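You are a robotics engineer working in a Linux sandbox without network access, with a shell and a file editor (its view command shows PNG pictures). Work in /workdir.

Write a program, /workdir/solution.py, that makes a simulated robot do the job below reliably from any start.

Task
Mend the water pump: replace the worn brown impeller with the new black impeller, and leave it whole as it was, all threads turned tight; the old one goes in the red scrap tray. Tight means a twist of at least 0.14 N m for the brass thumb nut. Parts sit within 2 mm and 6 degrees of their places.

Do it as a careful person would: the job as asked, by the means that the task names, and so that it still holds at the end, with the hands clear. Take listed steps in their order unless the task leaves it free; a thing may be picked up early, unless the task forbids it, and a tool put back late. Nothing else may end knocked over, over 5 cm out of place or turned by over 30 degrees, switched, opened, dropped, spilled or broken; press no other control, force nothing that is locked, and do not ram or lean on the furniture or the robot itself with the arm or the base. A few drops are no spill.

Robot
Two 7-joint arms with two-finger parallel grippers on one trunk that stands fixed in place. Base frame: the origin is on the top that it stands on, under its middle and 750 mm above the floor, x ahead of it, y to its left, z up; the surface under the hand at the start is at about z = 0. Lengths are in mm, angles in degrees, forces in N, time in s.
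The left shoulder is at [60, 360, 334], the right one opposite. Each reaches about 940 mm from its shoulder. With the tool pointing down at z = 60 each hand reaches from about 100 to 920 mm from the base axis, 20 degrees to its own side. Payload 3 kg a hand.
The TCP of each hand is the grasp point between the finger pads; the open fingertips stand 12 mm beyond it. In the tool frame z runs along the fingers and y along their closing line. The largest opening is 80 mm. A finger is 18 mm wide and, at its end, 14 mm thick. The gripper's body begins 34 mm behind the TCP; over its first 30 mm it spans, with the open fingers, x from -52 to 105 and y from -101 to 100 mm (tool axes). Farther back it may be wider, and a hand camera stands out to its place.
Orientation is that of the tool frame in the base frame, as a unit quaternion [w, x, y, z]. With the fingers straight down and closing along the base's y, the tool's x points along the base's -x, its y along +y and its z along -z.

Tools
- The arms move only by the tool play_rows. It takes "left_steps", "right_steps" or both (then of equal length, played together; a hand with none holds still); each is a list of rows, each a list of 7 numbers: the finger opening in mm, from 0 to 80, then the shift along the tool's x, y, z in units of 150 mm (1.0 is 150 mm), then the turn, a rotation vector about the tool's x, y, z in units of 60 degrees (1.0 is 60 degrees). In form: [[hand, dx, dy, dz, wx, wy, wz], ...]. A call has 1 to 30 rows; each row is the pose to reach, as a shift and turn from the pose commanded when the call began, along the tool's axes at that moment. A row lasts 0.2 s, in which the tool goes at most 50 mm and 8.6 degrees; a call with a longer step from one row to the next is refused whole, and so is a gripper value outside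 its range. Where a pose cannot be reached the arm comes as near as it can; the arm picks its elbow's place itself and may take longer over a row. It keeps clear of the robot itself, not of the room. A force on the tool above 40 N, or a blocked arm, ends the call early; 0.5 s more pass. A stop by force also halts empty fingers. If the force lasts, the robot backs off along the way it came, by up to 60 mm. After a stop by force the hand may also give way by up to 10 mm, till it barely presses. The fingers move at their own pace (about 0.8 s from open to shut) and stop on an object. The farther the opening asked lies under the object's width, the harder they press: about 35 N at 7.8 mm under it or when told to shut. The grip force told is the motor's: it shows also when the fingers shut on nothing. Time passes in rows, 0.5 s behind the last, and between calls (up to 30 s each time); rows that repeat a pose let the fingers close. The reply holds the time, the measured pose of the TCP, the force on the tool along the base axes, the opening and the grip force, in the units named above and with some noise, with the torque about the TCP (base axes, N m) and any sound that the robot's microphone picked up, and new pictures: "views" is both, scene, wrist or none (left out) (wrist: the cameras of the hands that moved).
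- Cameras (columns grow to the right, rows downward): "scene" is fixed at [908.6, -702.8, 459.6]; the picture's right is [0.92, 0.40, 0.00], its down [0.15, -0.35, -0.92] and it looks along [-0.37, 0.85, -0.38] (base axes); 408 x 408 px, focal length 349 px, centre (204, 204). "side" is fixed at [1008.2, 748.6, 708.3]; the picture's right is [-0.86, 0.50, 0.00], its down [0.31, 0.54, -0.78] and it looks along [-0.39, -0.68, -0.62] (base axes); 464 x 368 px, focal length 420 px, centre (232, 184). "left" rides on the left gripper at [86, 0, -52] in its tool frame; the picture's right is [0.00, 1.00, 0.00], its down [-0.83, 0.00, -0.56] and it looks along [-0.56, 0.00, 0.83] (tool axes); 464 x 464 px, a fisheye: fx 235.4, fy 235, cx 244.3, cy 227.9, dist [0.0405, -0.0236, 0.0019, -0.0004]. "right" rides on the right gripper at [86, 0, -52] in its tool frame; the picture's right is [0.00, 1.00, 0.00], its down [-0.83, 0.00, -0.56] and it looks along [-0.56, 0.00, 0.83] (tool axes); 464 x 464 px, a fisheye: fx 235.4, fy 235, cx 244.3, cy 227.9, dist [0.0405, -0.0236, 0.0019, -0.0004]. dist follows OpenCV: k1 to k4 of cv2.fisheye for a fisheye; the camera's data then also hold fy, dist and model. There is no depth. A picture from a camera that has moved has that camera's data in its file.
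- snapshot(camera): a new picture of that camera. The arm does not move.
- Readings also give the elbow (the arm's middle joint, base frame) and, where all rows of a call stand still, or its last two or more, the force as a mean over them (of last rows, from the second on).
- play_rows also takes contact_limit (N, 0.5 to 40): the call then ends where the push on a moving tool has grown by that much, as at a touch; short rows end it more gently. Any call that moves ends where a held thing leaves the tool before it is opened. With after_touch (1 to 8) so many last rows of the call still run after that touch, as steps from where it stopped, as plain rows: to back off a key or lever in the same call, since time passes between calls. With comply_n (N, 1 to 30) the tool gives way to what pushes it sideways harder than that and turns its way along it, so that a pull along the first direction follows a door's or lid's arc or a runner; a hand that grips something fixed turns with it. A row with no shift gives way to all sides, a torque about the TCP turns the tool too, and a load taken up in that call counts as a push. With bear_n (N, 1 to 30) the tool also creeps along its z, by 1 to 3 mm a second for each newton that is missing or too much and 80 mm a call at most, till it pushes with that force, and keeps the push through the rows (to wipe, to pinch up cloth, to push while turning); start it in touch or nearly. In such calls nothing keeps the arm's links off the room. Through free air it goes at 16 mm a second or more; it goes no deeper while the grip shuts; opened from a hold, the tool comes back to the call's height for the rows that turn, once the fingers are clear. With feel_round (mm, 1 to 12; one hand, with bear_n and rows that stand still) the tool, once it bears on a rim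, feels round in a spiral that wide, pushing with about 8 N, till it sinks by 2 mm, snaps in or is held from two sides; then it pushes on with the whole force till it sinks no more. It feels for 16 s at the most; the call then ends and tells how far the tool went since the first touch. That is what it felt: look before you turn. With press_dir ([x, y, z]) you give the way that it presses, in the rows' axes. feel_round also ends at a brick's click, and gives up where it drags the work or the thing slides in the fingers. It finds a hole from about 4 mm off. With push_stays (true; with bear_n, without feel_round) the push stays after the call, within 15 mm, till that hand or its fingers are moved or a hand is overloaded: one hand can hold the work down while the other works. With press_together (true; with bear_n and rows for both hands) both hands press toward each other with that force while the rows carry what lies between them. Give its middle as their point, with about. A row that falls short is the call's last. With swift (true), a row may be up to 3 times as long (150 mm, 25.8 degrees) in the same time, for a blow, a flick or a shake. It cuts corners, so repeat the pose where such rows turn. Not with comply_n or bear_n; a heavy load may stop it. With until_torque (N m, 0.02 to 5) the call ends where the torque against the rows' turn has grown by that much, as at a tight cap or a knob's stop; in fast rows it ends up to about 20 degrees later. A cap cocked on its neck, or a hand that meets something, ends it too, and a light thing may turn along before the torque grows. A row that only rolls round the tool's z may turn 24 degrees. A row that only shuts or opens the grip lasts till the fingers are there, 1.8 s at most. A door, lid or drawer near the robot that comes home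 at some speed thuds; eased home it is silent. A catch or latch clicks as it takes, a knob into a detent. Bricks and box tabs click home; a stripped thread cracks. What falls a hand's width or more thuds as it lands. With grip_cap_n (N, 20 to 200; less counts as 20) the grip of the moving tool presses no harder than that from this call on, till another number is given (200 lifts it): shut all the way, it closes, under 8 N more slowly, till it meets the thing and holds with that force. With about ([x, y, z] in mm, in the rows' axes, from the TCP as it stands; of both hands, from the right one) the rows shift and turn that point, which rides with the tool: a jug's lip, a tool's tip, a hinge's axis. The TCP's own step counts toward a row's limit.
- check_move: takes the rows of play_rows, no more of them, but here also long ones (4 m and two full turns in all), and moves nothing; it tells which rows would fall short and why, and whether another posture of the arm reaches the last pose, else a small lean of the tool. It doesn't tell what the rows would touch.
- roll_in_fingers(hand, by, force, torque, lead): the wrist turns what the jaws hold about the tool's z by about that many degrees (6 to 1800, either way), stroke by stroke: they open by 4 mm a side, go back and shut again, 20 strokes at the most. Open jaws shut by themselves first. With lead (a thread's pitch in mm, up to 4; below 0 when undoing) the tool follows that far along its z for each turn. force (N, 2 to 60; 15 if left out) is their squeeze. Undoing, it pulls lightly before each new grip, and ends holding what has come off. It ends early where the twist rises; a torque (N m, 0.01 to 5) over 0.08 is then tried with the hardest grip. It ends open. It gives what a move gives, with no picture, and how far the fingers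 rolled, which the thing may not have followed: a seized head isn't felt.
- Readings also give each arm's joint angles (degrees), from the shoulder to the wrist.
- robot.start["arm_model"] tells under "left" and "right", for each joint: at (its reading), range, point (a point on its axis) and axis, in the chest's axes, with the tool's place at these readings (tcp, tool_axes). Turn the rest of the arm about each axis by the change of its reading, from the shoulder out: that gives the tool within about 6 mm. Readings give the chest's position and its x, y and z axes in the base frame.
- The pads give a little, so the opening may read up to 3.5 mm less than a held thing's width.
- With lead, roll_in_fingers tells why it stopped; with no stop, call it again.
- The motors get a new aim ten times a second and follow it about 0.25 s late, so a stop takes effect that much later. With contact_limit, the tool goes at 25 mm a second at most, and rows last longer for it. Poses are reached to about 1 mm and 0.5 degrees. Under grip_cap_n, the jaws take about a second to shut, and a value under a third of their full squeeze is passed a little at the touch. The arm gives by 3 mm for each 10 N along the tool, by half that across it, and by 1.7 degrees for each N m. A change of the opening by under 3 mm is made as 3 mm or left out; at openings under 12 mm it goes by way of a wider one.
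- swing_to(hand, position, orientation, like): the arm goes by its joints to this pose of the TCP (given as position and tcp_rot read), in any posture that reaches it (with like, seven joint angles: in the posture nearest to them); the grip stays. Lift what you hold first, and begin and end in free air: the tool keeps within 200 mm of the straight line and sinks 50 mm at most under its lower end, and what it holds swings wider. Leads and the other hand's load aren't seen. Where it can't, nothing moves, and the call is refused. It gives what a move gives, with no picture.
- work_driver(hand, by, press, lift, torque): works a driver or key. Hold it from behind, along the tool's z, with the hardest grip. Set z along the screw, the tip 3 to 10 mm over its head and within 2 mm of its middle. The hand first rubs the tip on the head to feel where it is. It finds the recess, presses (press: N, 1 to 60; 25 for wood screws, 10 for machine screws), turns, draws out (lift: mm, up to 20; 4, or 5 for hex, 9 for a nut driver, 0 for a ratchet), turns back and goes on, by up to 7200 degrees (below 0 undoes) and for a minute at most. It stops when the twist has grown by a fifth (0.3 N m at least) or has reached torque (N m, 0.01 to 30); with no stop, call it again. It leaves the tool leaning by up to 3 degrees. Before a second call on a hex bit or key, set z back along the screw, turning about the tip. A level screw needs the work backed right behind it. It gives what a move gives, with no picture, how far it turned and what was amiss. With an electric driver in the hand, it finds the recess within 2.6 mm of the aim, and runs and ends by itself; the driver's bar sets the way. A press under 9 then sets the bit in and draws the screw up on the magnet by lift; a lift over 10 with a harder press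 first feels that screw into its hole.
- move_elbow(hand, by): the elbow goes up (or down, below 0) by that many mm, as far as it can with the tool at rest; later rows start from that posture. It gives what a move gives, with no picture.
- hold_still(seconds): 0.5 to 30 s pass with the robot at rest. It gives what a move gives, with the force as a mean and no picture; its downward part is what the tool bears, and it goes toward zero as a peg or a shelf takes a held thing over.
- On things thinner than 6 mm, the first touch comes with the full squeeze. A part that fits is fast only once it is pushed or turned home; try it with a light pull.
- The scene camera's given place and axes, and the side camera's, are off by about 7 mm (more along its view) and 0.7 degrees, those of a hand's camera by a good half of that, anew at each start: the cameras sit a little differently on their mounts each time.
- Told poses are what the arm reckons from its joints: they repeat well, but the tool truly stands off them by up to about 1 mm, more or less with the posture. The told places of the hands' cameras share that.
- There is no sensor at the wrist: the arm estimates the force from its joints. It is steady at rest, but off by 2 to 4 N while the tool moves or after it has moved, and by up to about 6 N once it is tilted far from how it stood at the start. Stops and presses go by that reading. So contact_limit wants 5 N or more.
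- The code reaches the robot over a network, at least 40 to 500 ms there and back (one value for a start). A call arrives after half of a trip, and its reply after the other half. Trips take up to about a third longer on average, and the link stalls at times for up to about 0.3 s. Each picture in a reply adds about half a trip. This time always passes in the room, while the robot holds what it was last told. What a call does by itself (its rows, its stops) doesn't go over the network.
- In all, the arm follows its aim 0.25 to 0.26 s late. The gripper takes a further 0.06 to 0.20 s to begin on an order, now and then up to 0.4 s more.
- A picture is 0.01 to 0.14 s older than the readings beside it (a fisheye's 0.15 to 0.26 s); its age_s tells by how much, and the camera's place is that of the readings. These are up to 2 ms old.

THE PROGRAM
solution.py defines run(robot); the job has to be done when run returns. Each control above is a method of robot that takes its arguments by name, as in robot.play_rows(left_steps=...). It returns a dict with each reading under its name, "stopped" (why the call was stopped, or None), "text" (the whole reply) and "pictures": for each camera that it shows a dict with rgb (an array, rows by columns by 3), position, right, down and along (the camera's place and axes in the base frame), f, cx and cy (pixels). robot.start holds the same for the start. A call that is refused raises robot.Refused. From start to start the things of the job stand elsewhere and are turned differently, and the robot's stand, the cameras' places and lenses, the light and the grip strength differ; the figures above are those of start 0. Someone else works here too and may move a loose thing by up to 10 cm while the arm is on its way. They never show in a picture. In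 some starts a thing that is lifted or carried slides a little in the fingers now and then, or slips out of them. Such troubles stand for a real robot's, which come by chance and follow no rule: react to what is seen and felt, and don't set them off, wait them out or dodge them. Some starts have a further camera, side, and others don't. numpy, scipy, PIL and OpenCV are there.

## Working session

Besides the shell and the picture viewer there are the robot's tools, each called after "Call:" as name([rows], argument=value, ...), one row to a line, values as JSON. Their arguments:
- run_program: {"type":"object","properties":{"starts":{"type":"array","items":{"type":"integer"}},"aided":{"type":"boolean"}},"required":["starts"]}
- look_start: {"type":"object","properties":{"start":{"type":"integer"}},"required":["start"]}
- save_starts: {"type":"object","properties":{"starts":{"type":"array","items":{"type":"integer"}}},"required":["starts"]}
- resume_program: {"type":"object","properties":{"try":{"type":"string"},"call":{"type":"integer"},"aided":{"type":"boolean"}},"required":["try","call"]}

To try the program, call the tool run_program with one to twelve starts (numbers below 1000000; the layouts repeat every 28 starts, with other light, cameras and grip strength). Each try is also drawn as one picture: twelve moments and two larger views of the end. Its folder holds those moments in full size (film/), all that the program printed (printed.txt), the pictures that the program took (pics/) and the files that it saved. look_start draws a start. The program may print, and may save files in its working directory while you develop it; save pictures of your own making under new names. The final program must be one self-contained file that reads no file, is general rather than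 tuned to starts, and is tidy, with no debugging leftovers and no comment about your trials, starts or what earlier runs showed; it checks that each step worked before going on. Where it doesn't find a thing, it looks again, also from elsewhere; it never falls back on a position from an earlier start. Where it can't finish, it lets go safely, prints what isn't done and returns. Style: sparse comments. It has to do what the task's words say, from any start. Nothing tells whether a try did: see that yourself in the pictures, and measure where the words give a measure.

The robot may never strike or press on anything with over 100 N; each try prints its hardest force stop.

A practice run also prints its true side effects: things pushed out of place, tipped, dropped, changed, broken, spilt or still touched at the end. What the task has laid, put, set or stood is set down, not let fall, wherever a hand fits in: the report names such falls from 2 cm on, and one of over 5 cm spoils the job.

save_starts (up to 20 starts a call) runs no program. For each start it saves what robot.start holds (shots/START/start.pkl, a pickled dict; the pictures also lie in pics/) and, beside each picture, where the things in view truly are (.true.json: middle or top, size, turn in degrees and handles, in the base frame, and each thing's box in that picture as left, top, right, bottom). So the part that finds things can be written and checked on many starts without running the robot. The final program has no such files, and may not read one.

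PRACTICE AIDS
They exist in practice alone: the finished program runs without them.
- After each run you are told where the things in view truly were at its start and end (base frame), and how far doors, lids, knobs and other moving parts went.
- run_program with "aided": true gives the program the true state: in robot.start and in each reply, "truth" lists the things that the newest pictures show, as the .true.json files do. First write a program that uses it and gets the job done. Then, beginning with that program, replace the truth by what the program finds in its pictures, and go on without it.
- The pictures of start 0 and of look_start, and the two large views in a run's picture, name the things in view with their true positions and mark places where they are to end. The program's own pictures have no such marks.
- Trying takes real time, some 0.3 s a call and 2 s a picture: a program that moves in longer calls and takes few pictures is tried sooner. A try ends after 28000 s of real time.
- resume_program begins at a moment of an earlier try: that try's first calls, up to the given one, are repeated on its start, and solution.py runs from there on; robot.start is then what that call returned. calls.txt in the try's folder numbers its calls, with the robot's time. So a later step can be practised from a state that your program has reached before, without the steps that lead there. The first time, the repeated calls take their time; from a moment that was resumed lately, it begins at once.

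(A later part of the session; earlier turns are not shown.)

View /workdir/tmp/a.png

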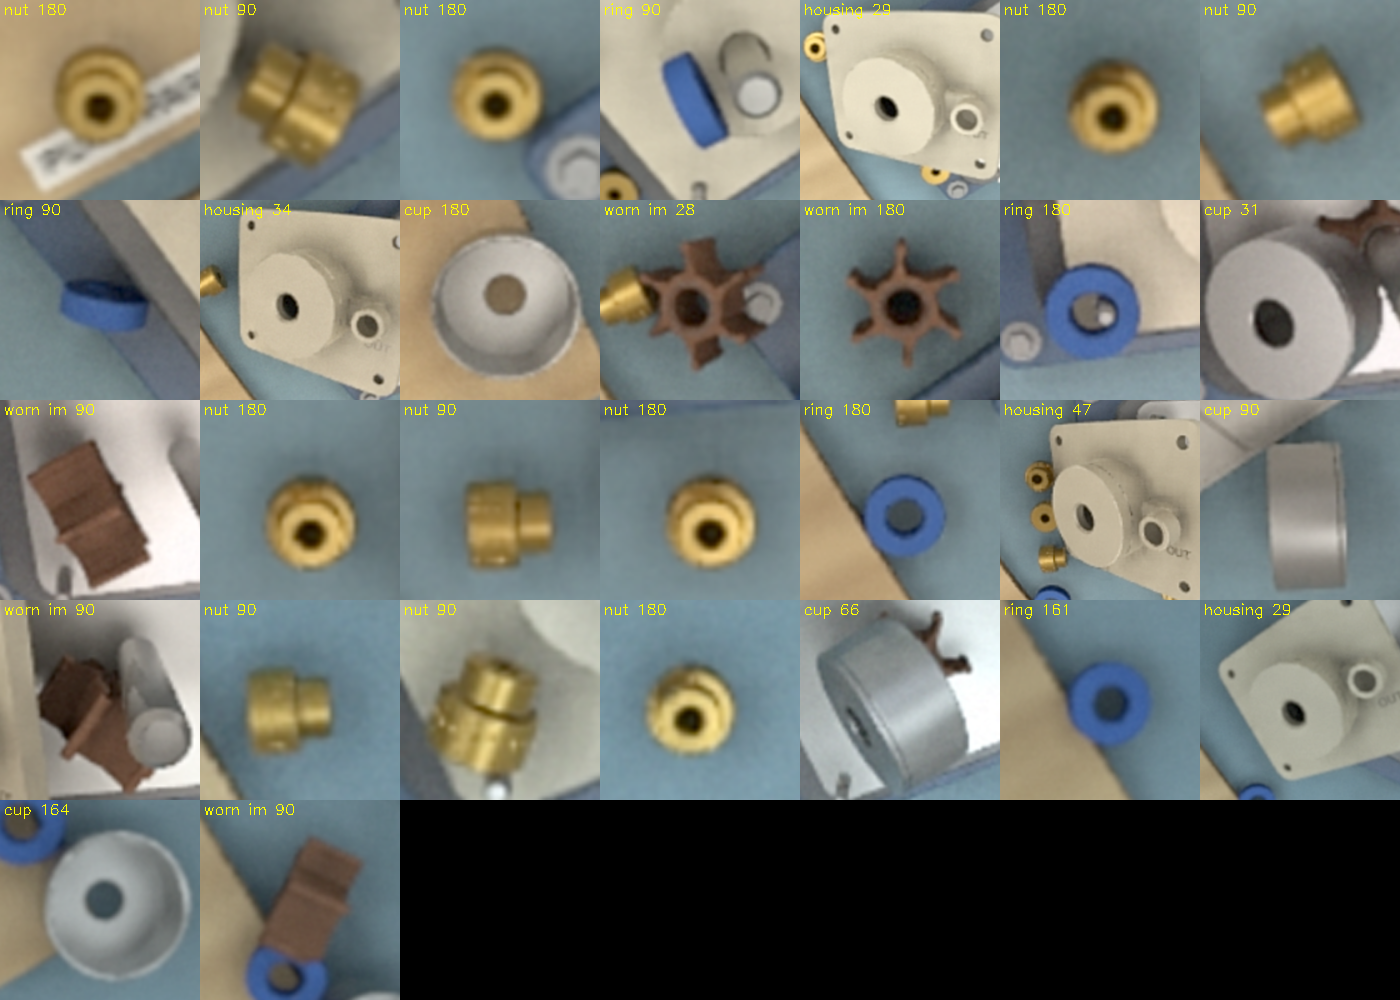

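```bash
cd /workdir; ls; ls dev runs; wc -l dev/*.py; cat dev/arm.py dev/world.py
```

```text
__pycache__
dev
ds.py
kin.py
lab.py
lg.sh
mos.py
pics
r.sh
runs
shots
solution.py
start0
tab.py
tmp
vis.py
dev:
arm.py
e1.py
e10.py
e11.py
e12.py
e13.py
e2.py
e3.py
e4.py
e5.py
e6.py
e7.py
e8.py
e9.py
fake.py
job1.py
lib0.py
lib1.py
see.py
world.py

runs:
003_start0
004_start0
005_start0
006_start0
006_start28
007_start0
007_start2
008_start0
008_start2
009_start0
009_start2
009_start3
009_start4
009_start5
009_start6
010_start0
011_start0
011_start19
011_start2
011_start4
012_start28
012_start29
012_start30
012_start34
012_start35
012_start45
012_start47
012_start49
013_start28
013_start29
013_start30
013_start35
013_start45
013_start49
014_start6
015_start31
015_start32
015_start33
015_start36
016_start32
017_start0
017_start2
018_start37
018_start38
018_start39
018_start40
018_start41
018_start42
  118 dev/arm.py
   22 dev/e1.py
   12 dev/e10.py
   52 dev/e11.py
   34 dev/e12.py
   85 dev/e13.py
   13 dev/e2.py
   19 dev/e3.py
   37 dev/e4.py
   45 dev/e5.py
   62 dev/e6.py
   32 dev/e7.py
   30 dev/e8.py
   86 dev/e9.py
   36 dev/fake.py
  344 dev/job1.py
   37 dev/lib0.py
   55 dev/lib1.py
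  122 dev/see.py
   73 dev/world.py
 1314 total
import numpy as np, cv2, time, json
from collections import namedtuple
from scipy.ndimage import maximum_filter1d
from scipy.spatial.transform import Rotation as Rot
np.set_printoptions(suppress=True, precision=2, linewidth=200)
import builtins
_log = open('log.txt', 'w')
def print(*a, **k):
    builtins.print(*a, **k, file=_log, flush=True)
def extra(o): return [l for l in o['text'].split('\n') if not l.startswith(('left_', 'right_', 'chest', 't:', 'right joints', 'left joints', 'stops so far'))]


def wrap(angle, about=0.0, period=360.0):
    return (angle - about + period / 2) % period - period / 2 + about


def unit(angle):
    return np.array([np.cos(np.radians(angle)), np.sin(np.radians(angle))])


def bearing(v):
    return float(np.degrees(np.arctan2(v[1], v[0])))


def at(xy, z):
    return np.array([xy[0], xy[1], z], float)


def attitude(yaw, tilt=0.0):
    """Tool axes: fingers down, camera opposite to yaw, then tilted so that the camera is on top."""
    return Rot.from_euler('ZY', [yaw, 180 + tilt], degrees=True).as_matrix()


class Arm:
    def __init__(self, robot, side):
        self.robot, self.side = robot, side
        self.sign = 1 if side == 'left' else -1
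        self.shoulder = np.array([60.0, 360.0 * self.sign])
        self.opening, self.yaw = 80.0, 0.0
        self.read(robot.start)
        self.resync()

    def read(self, reply):
        w, x, y, z = reply[self.side + '_tcp_rot']
        self.reply = reply
        self.pos = np.array(reply[self.side + '_position'], float)
        self.rot = Rot.from_quat([x, y, z, w]).as_matrix()
        self.force = np.array(reply[self.side + '_force'], float)
        self.torque = np.array(reply[self.side + '_ft_torque'], float)
        self.width = float(reply[self.side + '_gripper_width'])

    def resync(self):
        self.aim_pos, self.aim_rot = self.pos.copy(), self.rot.copy()
        self.yaw = wrap(bearing(self.rot[:2, 1]) - 90, self.yaw)
        self.tilt = float(np.degrees(np.arctan2(self.rot[2, 0], -self.rot[2, 2])))

    def trim(self):
        """In free air the measured pose scatters about the commanded one: lean the estimate toward it."""
        miss = self.pos - self.aim_pos
        self.aim_pos = self.aim_pos + miss * (0.5 if np.linalg.norm(miss) < 1.5 else 0.9)
        self.aim_rot = Rot.from_rotvec(0.4 * Rot.from_matrix(self.rot @ self.aim_rot.T).as_rotvec()).as_matrix() @ self.aim_rot

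    def rows(self, poses):
        rows, last = [], np.zeros(3)
        for pos, yaw, tilt, opening in poses:
            turn = Rot.from_matrix(self.aim_rot.T @ attitude(yaw, tilt)).as_rotvec(degrees=True)
            size = np.linalg.norm(turn)
            if size > 90:
                last = min(turn, turn * (1 - 360 / size), key=lambda t: np.linalg.norm(t - last))
            else:
                last = turn
            shift = self.aim_rot.T @ (pos - self.aim_pos)
            rows.append([float(v) for v in (opening, *shift / 150, *last / 60)])
        return {self.side + '_steps': rows}

    def play(self, poses, trim=False, **options):
        reply = self.robot.play_rows(**self.rows(poses), **options)
        self.read(reply)
        self.aim_pos, self.yaw, self.tilt, self.opening = poses[-1]
        self.aim_rot = attitude(self.yaw, self.tilt)
        ok = not reply['stopped'] and 'out of reach' not in reply['text']
        if not ok:
            self.resync()
        elif trim:
            self.trim()
        if extra(reply) and 'as much as' not in reply['text']: print('   !', reply['t'], [e[:110] for e in extra(reply)], self.pos, self.force)
        return ok

    def move(self, pos=None, yaw=None, tilt=None, opening=None, speed=200, hold=0, **options):
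        start = np.r_[self.aim_pos, self.yaw, self.tilt]
        end = np.r_[self.aim_pos if pos is None else pos,
                    self.yaw if yaw is None else yaw, self.tilt if tilt is None else tilt]
        opening = self.opening if opening is None else opening
        way = end - start
        count = int(max(1, np.ceil(np.linalg.norm(way[:3]) / (0.2 * speed)), np.ceil(np.hypot(*way[3:]) / 8)))
        steps = [start + way * min(i / count, 1) for i in range(1, count + hold + 1)]
        return self.follow([(s[:3], s[3], s[4], opening) for s in steps], **options)

    def follow(self, poses, **options):
        size = 30 if abs(poses[-1][1] - self.yaw) < 160 else 20
        return all(self.play(poses[i:i + size], **options) for i in range(0, len(poses), size))

    def reaches(self, targets):
        """Whether straight moves through (position, yaw, tilt) targets stay in reach."""
        poses, last = [], np.r_[self.aim_pos, self.yaw, self.tilt]
        for target in targets:
            end = np.r_[target]
            count = int(abs(end[3] - last[3]) // 45) + 1
            poses += [(s[:3], s[3], s[4], self.opening) for s in np.linspace(last, end, count + 1)[1:]]
            last = end
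        return 'short' not in self.robot.check_move(**self.rows(poses))['text']

    def grip(self, opening):
        return self.move(opening=opening)

    def show(s, tag=''):
        o = s.reply
        print(tag, 't', o['t'], 'p', s.pos, 'e', s.pos - s.aim_pos, Rot.from_matrix(s.rot @ s.aim_rot.T).as_rotvec(degrees=True), 'y %.0f/%.0f' % (s.yaw, s.tilt), 'f', s.force, 'T', s.torque, 'w', s.width, 'gf', o[s.side+'_gripper_force'], 'q', np.round(o[s.side + '_joint angles']).astype(int))


# ---------------------------------------------------------------- things and free room

TILT = 45.0
BOARD_TOP, SEAT, FLANGE_TOP, DOME_TOP, SHAFT_TOP = 9.0, 42.0, 49.0, 76.0, 125.0
STUDS = [(-50, 40), (-50, -40), (50, -40), (50, 40)]

# radius and height, the TCP's height over the underside, the opening to approach with, the seat on the pump
Kind = namedtuple('Kind', 'radius height hold opening seat')
KINDS = {'nut': Kind(11, 20, 20, 34, FLANGE_TOP), 'ring': Kind(16, 10, 16.5, 46, DOME_TOP),
         'housing': Kind(30, 34, 31, 78, SEAT), 'cup': Kind(27, 25, 17, 70, SEAT),
         'worn impeller': Kind(24, 22, 17, 64, SEAT), 'new impeller': Kind(24, 22, 17, 64, SEAT)}


class Thing:
    def __init__(self, name, xy=(0, 0), z=0.0, yaw=0.0):
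        self.name, self.xy, self.z, self.yaw = name, np.array(xy, float), z, yaw
        self.kind = KINDS.get(name)

    def local(self, u, v):
        return self.xy + u * unit(self.yaw) + v * unit(self.yaw + 90)

    def solids(self):
        """Upright blocks (u, v, half length, half width, rounding, top) that bound the thing."""
        if self.name == 'pump':
            return [(0, 0, 100, 75, 0, 20), (0, 0, 76, 58, 0, SEAT), (0, 0, 0, 0, 7, SHAFT_TOP)] + \
                   [(u, v, 0, 0, 3, 64) for u, v in STUDS]
        if self.name == 'housing':
            return [(0, 0, 61, 51, 0, 7), (0, 0, 0, 0, 30, 34), (46, 0, 0, 0, 8, 34)]
        if self.name in ('pump board', 'part board'):
            return [(0, 0, 130, 120, 0, BOARD_TOP)] if self.name == 'pump board' else \
                   [(0, 0, 60, 60, 0, BOARD_TOP), (0, 0, 0, 0, 7, 21)]
        if self.name == 'tray':
            return [(s * 73, 0, 2, 60, 0, 30) for s in (-1, 1)] + [(0, s * 58, 75, 2, 0, 30) for s in (-1, 1)]
        return [(0, 0, 0, 0, self.kind.radius, self.kind.height)]

    def height(self, xy, margin):
        d = xy - self.xy
        u, v, top = d @ unit(self.yaw), d @ unit(self.yaw + 90), np.zeros(xy.shape[:-1])
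        for cu, cv, hu, hv, radius, z in self.solids():
            away = np.hypot(np.maximum(abs(u - cu) - hu, 0), np.maximum(abs(v - cv) - hv, 0))
            top = np.where(away <= radius + margin, np.maximum(top, self.z + z), top)
        return top


def skyline(things, xy, margin):
    """Height of whatever stands within margin of these places; the leaflet leans before the trunk."""
    top = np.where(abs(xy[..., 1]) < 310, np.clip((305 + margin - xy[..., 0]) * 1.4, 0, 270), 0.0)
    for thing in things:
        top = np.maximum(top, thing.height(xy, margin))
    return top


def hand_points(opening):
    """Points on the fingers, the palm, the wrist and the camera, in tool axes."""
    half = opening / 2
    fingers = [(x, s * (half + out), z) for s in (-1, 1) for x in (-9, 0, 9) for out, z in
               ((0, 12), (7, 12), (14, 12), (0, 2), (14, 2), (0, -7), (16, -7), (22, -16), (28, -25))]
    palm = [(x, y, z) for y in range(-100, 101, 8) for x, z in
            ((22, -34), (8, -34), (-6, -34), (-20, -34), (-20, -50), (-20, -66), (-20, -82))]
    box = [(x, y, z) for y in (-16, -5, 5, 16) for x, z in
           ((-30, -42), (-41, -42), (-52, -42), (-52, -57), (-52, -72), (-52, -87))]
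    camera = [(x, y, z) for y in (-20, -7, 7, 20) for x, z in ((75, -47), (87, -47), (99, -47), (110, -47), (110, -86))]
    wrist = [(*(55 * unit(a)), z) for a in range(0, 360, 30) for z in (-100, -130, -160)]
    return np.array(fingers + palm + box + camera + wrist, float)


def lowest_height(things, xy, yaw, tilt, opening, margin, load=None):
    """The lowest TCP height at which the hand, and a load given in tool axes, touch nothing."""
    points = hand_points(opening) if load is None else np.vstack([hand_points(opening), load])
    points = points @ attitude(yaw, tilt).T
    return np.max(skyline(things, np.asarray(xy)[..., None, :] + points[:, :2], margin) - points[:, 2], axis=-1)
```

```bash
cd /workdir; cat dev/job1.py; cat dev/e11.py dev/e12.py
```

```text
class Lost(Exception):
    pass


TRUE = {'pump': 'water pump base', 'nut': 'brass thumb nut', 'ring': 'blue slinger ring', 'housing': 'cream pump housing', 'cup': 'steel liner cup',
        'worn impeller': 'worn brown impeller', 'new impeller': 'black impeller', 'tray': 'red scrap tray', 'pump board': 'pump board', 'part board': 'new part board'}
SPOTS = {'ring': (60, -45), 'housing': (-50, -15), 'cup': (45, 38), 'worn impeller': (-40, 88), 'new impeller': (-40, 88)}


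class Job:
    def __init__(self, robot):
        self.robot = robot
        self.right, self.left = Arm(robot, 'right'), Arm(robot, 'left')
        self.things = []
        self.count = 0

    def snap(self, arm, tag):
        o = self.robot.snapshot(camera=arm.side)
        self.seen = [t for t in o.get('truth', []) if 'centre' in t and t['name'] in TRUE.values()]
        self.count += 1
        META.append({'n': self.count, 'tag': tag, 'side': arm.side, 'pos': list(arm.pos), 'rot': arm.rot.tolist(), 'w': arm.width, 't': arm.reply['t'],
                     'truth': [{k: t[k] for k in ('name', 'centre', 'yaw', 'tilt', 'foot_top_z')} for t in self.seen]})
        json.dump(META, open('meta.json', 'w'))

    def update(self, thing, seen=None):
        c = [t for t in (seen or self.seen) if t['name'] == TRUE[thing.name]]
        if thing.name == 'nut':
            c = [t for t in c if all(np.hypot(*(n.xy - t['centre'][:2])) > 8 for n in self.nuts if n is not thing and n in self.things)]
        if not c:
            print('   not seen', thing.name); return False
        t = min(c, key=lambda t: np.hypot(*(thing.xy - t['centre'][:2])))
        moved = np.hypot(*(thing.xy - t['centre'][:2]))
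        if moved > 3 and thing.xy[0]: print('   MOVED', thing.name, thing.xy, t['centre'], t['yaw'], t['tilt'])
        thing.xy, thing.z, thing.yaw, thing.tip = np.array(t['centre'][:2]), t['foot_top_z'][0], t['yaw'], t['tilt']
        if 'impeller' in thing.name: thing.yaw += 32
        if thing.tip > 3: thing.z = t['centre'][2] - thing.kind.height / 2
        return True

    def others(self, part):
        return [t for t in self.things if t is not part]

    def travel(self, arm, goal, yaw, tilt, opening=None, load=None):
        """Goes to the goal, rising on the way as far as the things in between demand."""
        opening = arm.opening if opening is None else opening
        start, end = np.r_[arm.aim_pos, arm.yaw, arm.tilt], np.r_[goal, yaw, tilt]
        way = end - start
        count = int(max(1, np.ceil(np.hypot(*way[:2]) / 38), np.ceil(abs(way[2]) / 30), np.ceil(np.hypot(*way[3:]) / 8)))
        path = np.linspace(start, end, 2 * count + 1)
        need = np.array([lowest_height(self.things, p[:2], p[3], p[4], max(opening, arm.opening), 14, load) + 12 for p in path])
        need = maximum_filter1d(need, 5)
        index = np.arange(len(path))
        path[:, 2] = np.max(np.maximum(need, path[:, 2]) - 14 * abs(index[:, None] - index), axis=1)
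        if path[0, 2] > start[2] + 1 and not arm.move(path[0, :3], speed=150, trim=True):
            return False
        return arm.follow([(p[:3], p[3], p[4], opening) for p in path[2::2]], trim=True)

    def load(self, arm, part):
        edge = [part.local(u + su * (hu + r), v + sv * (hv + r)) for u, v, hu, hv, r, _ in part.solids()
                for su in (-1, -.5, 0, .5, 1) for sv in (-1, -.5, 0, .5, 1)]
        return (np.array([at(p, part.z) for p in edge]) - arm.aim_pos) @ arm.aim_rot

    def park(self, arm):
        arm.move(at(arm.aim_pos, max(arm.aim_pos[2], 220)), trim=True)
        arm.move([480, 560 * arm.sign, 340], 0, 0, 80, trim=True)

    def ease(self, arm, z, limit=12):
        """Down to z, slowly, and no farther than a touch."""
        return arm.move(at(arm.aim_pos, z), speed=25, contact_limit=limit)

    def holding(self, arm, part):
        return abs(arm.width - (2 * part.kind.radius - 1)) < 2.5 if 'impeller' not in part.name else 24 < arm.width < 50

    def spot(self, part, wish, yaw, tilt):
        grid = np.array([(u, v) for u in range(-110, 111, 5) for v in range(-100, 101, 5)], float)
        rim = np.array([(u + su * (hu + r), v + sv * (hv + r)) for u, v, hu, hv, r, _ in part.solids() for su in (-1, 0, 1) for sv in (-1, 0, 1)])
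        for shift in grid[np.argsort(np.hypot(*(grid - wish).T))]:
            xy = self.board.xy + shift
            if np.all(self.board.height(xy + rim, 0) > 0) and skyline(self.others(part), xy + rim, 10).max() <= BOARD_TOP and \
                    lowest_height(self.others(part), xy - (2 * unit(yaw + 180) if tilt else 0), yaw, tilt, part.kind.opening, 3) < BOARD_TOP + part.kind.hold - 1:
                if np.hypot(*(shift - wish)) > 0: print('   spot', part.name, wish, shift)
                return xy
        raise Lost('no room for the ' + part.name)

    def lift(self, arm, part, z):
        ok = arm.move(at(arm.aim_pos, arm.aim_pos[2] + z - part.z), speed=60) and self.holding(arm, part)
        if not ok:
            self.slipped(arm, part)
        return ok

    def slipped(self, arm, part):
        arm.show('   SLIP ' + part.name)
        arm.grip(80 if part.name != 'nut' else 34)
        self.snap(arm, 'slip0 ' + part.name)
        arm.move(at(arm.aim_pos, 170)); self.snap(arm, 'slip1 ' + part.name)
        self.things.append(part)
        self.update(part)
        print('   lies at', part.xy, part.z, part.yaw, part.tip, 'pump', self.pump.xy)
        if part.tip > 30:
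            for yaw in (-40, 80, 200):
                arm.move(at(part.xy + 50 * unit(yaw), 150), yaw, 20); self.snap(arm, 'toppled ' + part.name)
            raise Lost('toppled')

    def set_down(self, arm, part, load, xy, yaw, floor=BOARD_TOP):
        """Carries the held part to xy and sets it down there."""
        rise = -np.min((load @ arm.aim_rot.T)[:, 2])
        turn = yaw - arm.yaw
        goal = xy + (2 * unit(yaw) if arm.tilt > 10 else 0)
        part.xy = xy
        if floor == BOARD_TOP:
            ok = self.travel(arm, at(xy + [-40, 0] if arm.tilt < 10 else xy + [0, 110], 170), yaw, round(arm.tilt / 45) * 45, load=load)
            if not ok: part.xy = arm.pos[:2]; self.slipped(arm, part); return False
            self.snap(arm, 'spot ' + part.name)
            for t in self.things:
                if t.kind and np.all(abs(t.xy - self.board.xy) < 130): self.update(t)
            part.xy = xy = self.spot(part, xy - self.board.xy, yaw, round(arm.tilt / 45) * 45); goal = xy + (2 * unit(yaw) if arm.tilt > 10 else 0)
        if not (self.travel(arm, at(goal, floor + rise + 40), yaw, round(arm.tilt / 45) * 45, load=load) and arm.move(at(goal, floor + rise + 14), speed=100, trim=True) and self.holding(arm, part)):
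            self.slipped(arm, part); return False
        self.ease(arm, floor + rise - 1)
        arm.show('  put ' + part.name)
        part.z, part.yaw = floor, part.yaw + turn
        self.things.append(part)
        arm.grip(part.kind.opening)
        arm.move(at(goal, arm.aim_pos[2] + 55), speed=150, trim=True)
        self.snap(arm, 'put ' + part.name); self.update(part)
        return True

    def take(self, arm, part, yaws, tilt):
        """Grips the part where it lies; returns its outline in tool axes."""
        for attempt in range(4):
            before = part.xy
            hold = part.z + part.kind.hold
            off = lambda yaw: part.xy + (2 * unit(yaw) if tilt else 0)
            cost = lambda yaw: max(0, lowest_height(self.others(part), off(yaw), yaw, tilt, part.kind.opening, 1) - hold + 0.5)
            for yaw in sorted(yaws(), key=cost):
                if arm.reaches([(*off(yaw), hold + 100, yaw, tilt), (*off(yaw), hold, yaw, tilt)]): break
            else:
                raise Lost('out of reach')
            if cost(yaw) > .1: print('   tight', part.name, cost(yaw))
            self.travel(arm, at(off(yaw), hold + 45), yaw, tilt, part.kind.opening)
            self.snap(arm, 'take ' + part.name); self.update(part); self.update(self.pump)
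            if np.hypot(*(part.xy - before)) > 8: continue
            arm.move(at(off(yaw), hold + 25), speed=100, trim=True)
            if self.ease(arm, hold):
                arm.grip(0); arm.show('  took ' + part.name)
                if self.holding(arm, part):
                    self.things.remove(part)
                    return self.load(arm, part)
            arm.grip(part.kind.opening); arm.move(at(arm.aim_pos, hold + 45))
        raise Lost('could not take ' + part.name)

    def on_shaft(self, part):
        return np.hypot(*(part.xy - self.pump.xy)) < 5

    def pump_yaws(self, extra=0):
        middle = bearing(self.pump.xy - self.right.shoulder)
        yaws = [self.pump.yaw + extra + 180 * k for k in range(-3, 4)]
        return sorted([y for y in yaws if -150 <= y - middle <= 225], key=lambda y: abs(y - middle - 10))

    def free_yaws(self, arm, part, first, step, wish=0):
        middle = bearing(part.xy - arm.shoulder) - 45 * arm.sign
        return sorted([y for y in wrap(first + np.arange(0, 360, step), middle) if abs(y - middle) < 155], key=lambda y: abs(y - wish))

    def remove(self, part):
        arm = self.right
        for attempt in range(4):
            if not self.on_shaft(part): return
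            skew = wrap(part.yaw - self.pump.yaw - 90, 0, 60) if 'impeller' in part.name else 0
            load = self.take(arm, part, lambda: self.pump_yaws(skew), TILT)
            part.grip_yaw = arm.yaw - self.pump.yaw
            if self.lift(arm, part, SHAFT_TOP + 8):
                self.snap(arm, 'held ' + part.name)
                self.set_down(arm, part, load, self.spot(part, SPOTS[part.name], 0, TILT), 0)

    def fit(self, part, grip_yaw):
        arm = self.right
        for attempt in range(4):
            if self.on_shaft(part): return
            if 'impeller' in part.name: yaws = lambda: self.free_yaws(arm, part, part.yaw + 90, 60)
            elif part.name == 'housing': yaws = lambda: self.free_yaws(arm, part, part.yaw + round(grip_yaw / 180) * 180, 360)
            else: yaws = lambda: self.free_yaws(arm, part, 0, 20)
            load = self.take(arm, part, yaws, TILT)
            if not self.lift(arm, part, part.z + 20): continue
            yaw = self.pump.yaw + grip_yaw
            top = SHAFT_TOP + 8 + part.kind.hold
            if not (self.travel(arm, at(self.pump.xy + 2 * unit(yaw), top), yaw, TILT, load=load) and arm.move(at(arm.aim_pos, top), speed=100, hold=1, trim=True) and self.holding(arm, part)):
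                part.xy = arm.pos[:2]; self.slipped(arm, part); continue
            self.snap(arm, 'over ' + part.name); self.update(self.pump); part.xy = arm.pos[:2] - 2 * unit(yaw); self.update(part)
            print('  held off', part.xy - self.pump.xy, part.z - SHAFT_TOP - 8, wrap(part.yaw - self.pump.yaw), part.tip)
            arm.move(at(arm.aim_pos[:2] + self.pump.xy - part.xy, top), speed=40)
            self.ease(arm, top - 16, 10); self.snap(arm, 'entered ' + part.name)
            self.ease(arm, part.kind.seat + part.kind.hold - 2, 10)
            arm.show('  fitted %s short %.1f' % (part.name, arm.pos[2] - part.kind.seat - part.kind.hold))
            self.things.append(part)
            arm.grip(part.kind.opening); arm.move(at(arm.aim_pos, arm.aim_pos[2] + 45), speed=80)
            self.snap(arm, 'fitted ' + part.name); self.update(part); self.update(self.pump)
            print('  now', part.xy - self.pump.xy, part.z, wrap(part.yaw - self.pump.yaw), part.tip)

    def nut_yaw(self, xy):
        """The middle of a span of yaws that keeps the hand off the shaft and the outlet, and its side."""
        arm, outward = self.right, bearing(xy - self.pump.xy)
        corner = wrap(outward - self.pump.yaw)
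        middle = bearing(xy - arm.shoulder) + 45
        options = [(wrap(outward + far + side * 37, middle), side, far)
                   for far in (0, 180) for side in ([np.sign(corner)] if abs(corner) < 90 else [1, -1])]
        return min(options, key=lambda o: 10 * max(0, abs(o[0] - middle) - 130) + o[2] / 2 + abs(o[0] - 45) / 10)[:2]

    def spin(self, xy, sense):
        """Spins a loose nut by stroking it with both open fingers; sense 1 undoes."""
        arm = self.right
        loop = [(-10, -2.8 * sense), (10, -2.8 * sense), (10, 2.8 * sense), (-10, 2.8 * sense)]
        return arm.play([(at(xy, 72) + arm.aim_rot @ [x, y, 0], arm.yaw, 0, 24) for x, y in [(-10, 0)] + (loop * 7)[:-1] + [(-10, 2.8 * sense), (-10, 0)]]) and arm.move(at(xy, 72))

    def stroke(self, xy, z, yaw, end_z, end_yaw):
        """Grips a nut at one height and yaw, and turns it to another."""
        arm = self.right
        back = [(at(xy, z), y, 0, 27) for y in np.linspace(arm.yaw, yaw, 6)[1:]]
        turn = [(at(xy, h), y, 0, 0) for h, y in np.linspace((z, yaw), (end_z, end_yaw), 6)]
        return arm.play(back + back[-1:] + turn + turn[-1:] * 3)

    def undo(self, nut, wish):
        arm = self.right
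        for attempt in range(4):
            if np.hypot(*(nut.xy - self.pump.local(*nut.stud))) > 5: return
            yaw, side = self.nut_yaw(nut.xy)
            self.travel(arm, at(nut.xy, 125), yaw - 17, 0, 32)
            self.snap(arm, 'take nut'); self.update(self.pump); self.update(nut)
            xy = nut.xy
            arm.move(at(xy, 90), speed=100, trim=True); self.ease(arm, 72)
            free = False
            for round_ in range(6):
                for stroke in range(2 if round_ == 0 and attempt == 0 else 0):
                    self.stroke(xy, 72, yaw - 17, 72, yaw + 17); arm.grip(27)
                if round_ or attempt == 0:
                    arm.move(at(xy, 72), yaw - 5 * side, opening=27)
                    for _ in range(4 if round_ == 0 else 1):
                        self.spin(xy, 1)
                        if round_: self.snap(arm, 'spun'); self.update(nut); print('  spun', nut.xy - xy, nut.z, round(wrap(nut.yaw - self.pump.yaw)))
                self.stroke(xy, 75.5, yaw - 17, 79.5, yaw + 17)
                free = arm.pos[2] > 78
                print('  pull', arm.reply['t'], round_, arm.pos - arm.aim_pos, arm.force)
                if free: break
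                xy = arm.pos[:2]
                arm.move(at(arm.aim_pos, 75.5)); arm.grip(27)
                self.snap(arm, 'pulled'); self.update(nut); print('  pulled', nut.xy - xy, nut.z, round(wrap(nut.yaw - self.pump.yaw)))
            if not free: raise Lost('nut stuck')
            self.things.remove(nut); nut.z = 59.5
            load = self.load(arm, nut)
            if self.lift(arm, nut, 90):
                self.snap(arm, 'held nut')
                self.set_down(arm, nut, load, self.spot(nut, wish, 0, 0), 0)

    def screw(self, nut):
        arm = self.right
        for attempt in range(4):
            xy = self.pump.local(*nut.stud)
            yaw, side = self.nut_yaw(xy)
            if np.hypot(*(nut.xy - xy)) > 4:
                load = self.take(arm, nut, lambda: self.free_yaws(arm, nut, 0, 20), 0)
                if not self.lift(arm, nut, nut.z + 20): continue
                if not (self.travel(arm, at(xy, 112), yaw - 5 * side, 0, load=load) and arm.move(at(xy, 112), speed=100, hold=1, trim=True) and self.holding(arm, nut)):
                    nut.xy = arm.pos[:2]; self.slipped(arm, nut); continue
                self.snap(arm, 'over nut'); self.update(self.pump); nut.xy = arm.pos[:2]; self.update(nut)
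                xy = self.pump.local(*nut.stud)
                print('  held off', nut.xy - arm.pos[:2], nut.z - 92, nut.tip)
                arm.move(at(xy, 90), speed=80, trim=True)
                self.ease(arm, 74, 10); arm.show('  on stud')
                self.things.append(nut); nut.xy = xy
            arm.grip(27); arm.move(at(xy, 72), speed=40)
            for round_ in range(6):
                arm.move(at(xy, 72), yaw - 5 * side, opening=27)
                for _ in range(4 if round_ == 0 else 1): self.spin(xy, -1)
                twist = []
                for stroke in range(3 if nut.stud[0] < 0 else 5):
                    self.stroke(xy, 72, yaw + 17, 72, yaw - 17); xy = arm.pos[:2]; twist.append(arm.torque[2]); gf = arm.reply['right_gripper_force']; arm.grip(27)
                    self.snap(arm, 'tight nut'); self.update(nut); twist += [nut.z, round(wrap(nut.yaw - self.pump.yaw))]
                print('  twist', arm.reply['t'], round_, twist, gf)
                if twist[-3] > 0.2: break
            arm.move(at(xy, 125), opening=32, speed=100)
            self.snap(arm, 'fitted nut'); self.update(self.pump)
            return

    def scrap(self, part):
        arm = self.left
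        self.park(self.right)
        for attempt in range(4):
            if np.hypot(*(part.xy - self.tray.xy)) < 60: break
            if attempt == 0:
                for yaw, tilt, ahead, z in ((40, 30, 10, 200), (-80, 10, 50, 160), (-190, 10, 50, 160)):
                    arm.move(at(self.pump.xy + ahead * unit(yaw), z), yaw, tilt, trim=True); self.snap(arm, 'calibrate')
            load = self.take(arm, part, lambda: self.free_yaws(arm, part, part.yaw + 90, 60, -60), 0)
            if self.lift(arm, part, part.z + 20):
                if not self.travel(arm, at(self.tray.xy, 130), 0, 0, load=load):
                    part.xy = arm.pos[:2]; self.slipped(arm, part); continue
                self.snap(arm, 'over tray'); self.update(self.tray)
                self.set_down(arm, part, load, self.tray.xy, 0, 4)
        self.park(arm)

    def lay_out(self, part):
        arm = self.right
        for attempt in range(4):
            if self.board.height(part.xy, -30) > 0 or np.all(abs(part.xy - self.board.xy) < 100): return
            load = self.take(arm, part, lambda: self.free_yaws(arm, part, part.yaw + 90, 60), 0)
            if self.lift(arm, part, part.z + 25):
                self.snap(arm, 'held ' + part.name)
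                self.set_down(arm, part, load, self.spot(part, SPOTS[part.name], 0, TILT), 0)

    def work(self):
        arm = self.right
        start = [t for t in self.robot.start['truth'] if 'centre' in t]
        self.pump, self.board, self.tray = Thing('pump'), Thing('pump board'), Thing('tray')
        ring, housing, cup, worn, new, small = (Thing(n) for n in ('ring', 'housing', 'cup', 'worn impeller', 'new impeller', 'part board'))
        for t in (self.pump, self.board, self.tray, ring, housing, new, small): self.update(t, start)
        self.board.yaw -= 90
        self.nuts = [Thing('nut', self.pump.local(*s), 49) for s in STUDS]
        for n, s in zip(self.nuts, STUDS): n.stud = s
        self.things = [self.pump, self.board, self.tray, ring, housing, new, small] + self.nuts
        self.left.move([540, 380, 300], 0, 15); self.snap(self.left, 'survey')
        self.park(self.left)
        for y in (-320, 20):
            arm.move([540, y, 300], 0, 15, trim=True); self.snap(arm, 'survey')
        for yaw, tilt, ahead, z in ((-40, 30, 10, 200), (80, 10, 50, 160), (190, 10, 50, 160)):
            arm.move(at(self.pump.xy + ahead * unit(yaw), z), yaw, tilt, trim=True); self.snap(arm, 'calibrate')
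        for nut, x in zip(self.nuts, (90, 40, -10, -60)): self.undo(nut, (x, -95))
        self.remove(ring); self.remove(housing)
        for part in (cup, worn):
            part.xy, part.z, part.yaw = self.pump.xy, SEAT, self.pump.yaw + 32
            self.things.append(part); self.remove(part)
        self.scrap(worn)
        self.lay_out(new)
        self.fit(new, worn.grip_yaw)
        for part in (cup, housing, ring): self.fit(part, part.grip_yaw)
        for nut in self.nuts[::-1]: self.screw(nut)
        self.travel(arm, at(self.pump.xy, 200), 0, 30); self.snap(arm, 'final')
        self.park(arm)


META = []
def run(robot):
    import traceback
    try: Job(robot).work()
    except Exception:
        print(traceback.format_exc()); builtins.print(traceback.format_exc()[-60:])

def thread(job, arm, z_end):
    for attempt in range(4):
        job.ease(arm, z_end - 2, 10)
        print('     eased', round(arm.pos[2] - z_end, 1), arm.force, arm.width, arm.reply['t'])
        if arm.pos[2] < z_end + 2: return True
        p0 = arm.pos.copy()
        arm.play([(arm.aim_pos, arm.yaw, arm.tilt, arm.opening)] * 3, bear_n=10, feel_round=3, press_dir=[float(v) for v in -arm.aim_rot[2]])
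        print('     felt', arm.pos - p0, round(arm.pos[2] - z_end, 1), arm.force, arm.reply['t'], [e[:250] for e in extra(arm.reply)])
        arm.resync()
        if arm.pos[2] < z_end + 2: return True
    return False


def run(robot):
    import traceback
    try: exp(robot)
    except Exception: print(traceback.format_exc())


def exp(robot):
    job = Job(robot); arm = job.right
    job.pump = Thing('pump', (546, 16), 0, 163); job.board = Thing('pump board', (445, -300), 0, 0)
    new, cup, housing, ring = Thing('new impeller', (546, 16), 133, 0), Thing('cup', (496, -260), 9), Thing('housing', (396, -314), 9, 180), Thing('ring', (503, -345), 9)
    job.nuts = [Thing('nut', (x, -395), 9) for x in (535, 485, 435, 385)]
    for n, s in zip(job.nuts, STUDS): n.stud = s
    job.things = [job.pump, job.board, cup, housing, ring] + job.nuts
    arm.yaw = wrap(arm.yaw); arm.opening = 0
    job.holding = lambda a, p: True
    for part, light, trials in ((new, 45, [(0, 0, 0), (2.5, 0, 0), (0, 2.5, 0)]), (cup, 0, [(1.5, 0, 0), (0, -2.5, 0)]),
                                (housing, 0, [(1.5, 0, 0), (0, -2.5, 0), (0, 0, 1.5), (0, 0, -3), (0, 0, 0)]), (ring, 29.5, [(0, 0, 0), (2.5, 0, 0), (0, 2.5, 0)])):
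        top = SHAFT_TOP + 8 + part.kind.hold
        if part is not new:
            load = job.take(arm, part, lambda: [0], TILT); job.lift(arm, part, 30)
            job.travel(arm, at(job.pump.xy + 2 * unit(-17), top), -17, TILT, load=load)
        if light:
            for o in (light - 6, light):
                arm.grip(o); arm.move(hold=2); arm.show('  relaxed')
        for dx, dy, dyaw in trials:
            arm.move(at(arm.aim_pos, top), speed=60, hold=1, trim=True)
            job.snap(arm, 'over ' + part.name); job.update(job.pump); part.xy = arm.pos[:2]; job.update(part)
            print(part.name, (dx, dy, dyaw), 'held off', part.xy - job.pump.xy, part.z - SHAFT_TOP - 8, wrap(part.yaw - job.pump.yaw), part.tip, job.pump.xy, job.pump.yaw)
            turn = dyaw - wrap(part.yaw - job.pump.yaw) if part is housing else 0
            arm.move(at(arm.aim_pos[:2] + job.pump.xy - part.xy + [dx, dy], top), arm.yaw + turn, 45, speed=40, trim=True)
            thread(job, arm, part.kind.seat + top - part.z)
        job.things.append(part)
        arm.grip(part.kind.opening); arm.move(at(arm.aim_pos, arm.aim_pos[2] + 45), speed=80, trim=True)
        job.snap(arm, 'fitted ' + part.name); job.update(part); job.update(job.pump)
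        print('  now', part.xy - job.pump.xy, part.z, wrap(part.yaw - job.pump.yaw), part.tip)
    for nut in job.nuts[::-1]: job.screw(nut)
    job.travel(arm, at(job.pump.xy, 200), 0, 30); job.snap(arm, 'final')
    job.park(arm)

def run(robot):
    import traceback
    try: exp(robot)
    except Exception: print(traceback.format_exc())


def exp(robot):
    job = Job(robot); arm = job.right
    start = [t for t in robot.start['truth'] if 'centre' in t]
    job.pump = Thing('pump'); job.update(job.pump, start); job.things = [job.pump]
    job.nuts = [Thing('nut', job.pump.local(*STUDS[0]), 49)]; nut = job.nuts[0]
    job.park(job.left)
    yaw, side = job.nut_yaw(nut.xy)
    job.travel(arm, at(nut.xy, 125), yaw - 17, 0, 32)
    def truth():
        job.snap(arm, 'x'); job.update(nut); return round(wrap(nut.yaw - job.pump.yaw))
    truth(); xy = nut.xy
    arm.move(at(xy, 90), speed=100, trim=True); job.ease(arm, 72)
    for _ in range(2):
        job.stroke(xy, 72, yaw - 17, 72, yaw + 17); print('loosened', arm.width, arm.torque[2], truth()); arm.grip(27)
    for k in range(5):
        arm.move(at(xy, 72), yaw + 17, opening=27, hold=2); out = ['open %.2f' % arm.torque[2]]
        arm.grip(0); out += ['%.1f/%.2f' % (arm.width, arm.torque[2])]
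        for y in np.linspace(yaw + 17, yaw - 17, 7)[1:]:
            arm.move(at(xy, 72), y); out += ['%.1f/%.2f' % (arm.width, arm.torque[2])]
        arm.grip(27)
        print(k, ' '.join(out), 'open %.2f' % arm.torque[2], truth(), arm.reply['t'])
    for _ in range(2):
        job.stroke(xy, 72, yaw - 17, 72, yaw + 17); print('loosened', arm.width, arm.torque[2], truth()); arm.grip(27)
    for k in range(4):
        arm.move(at(xy, 72), yaw + 17, opening=27, hold=2)
        o = robot.roll_in_fingers(hand='right', by=30, force=35, torque=0.2, lead=0.8); arm.read(o); arm.resync(); arm.opening = arm.width
        print(k, round(arm.yaw - yaw, 1), arm.pos - at(xy, 72), arm.width, o['t'], extra(o), truth())
```

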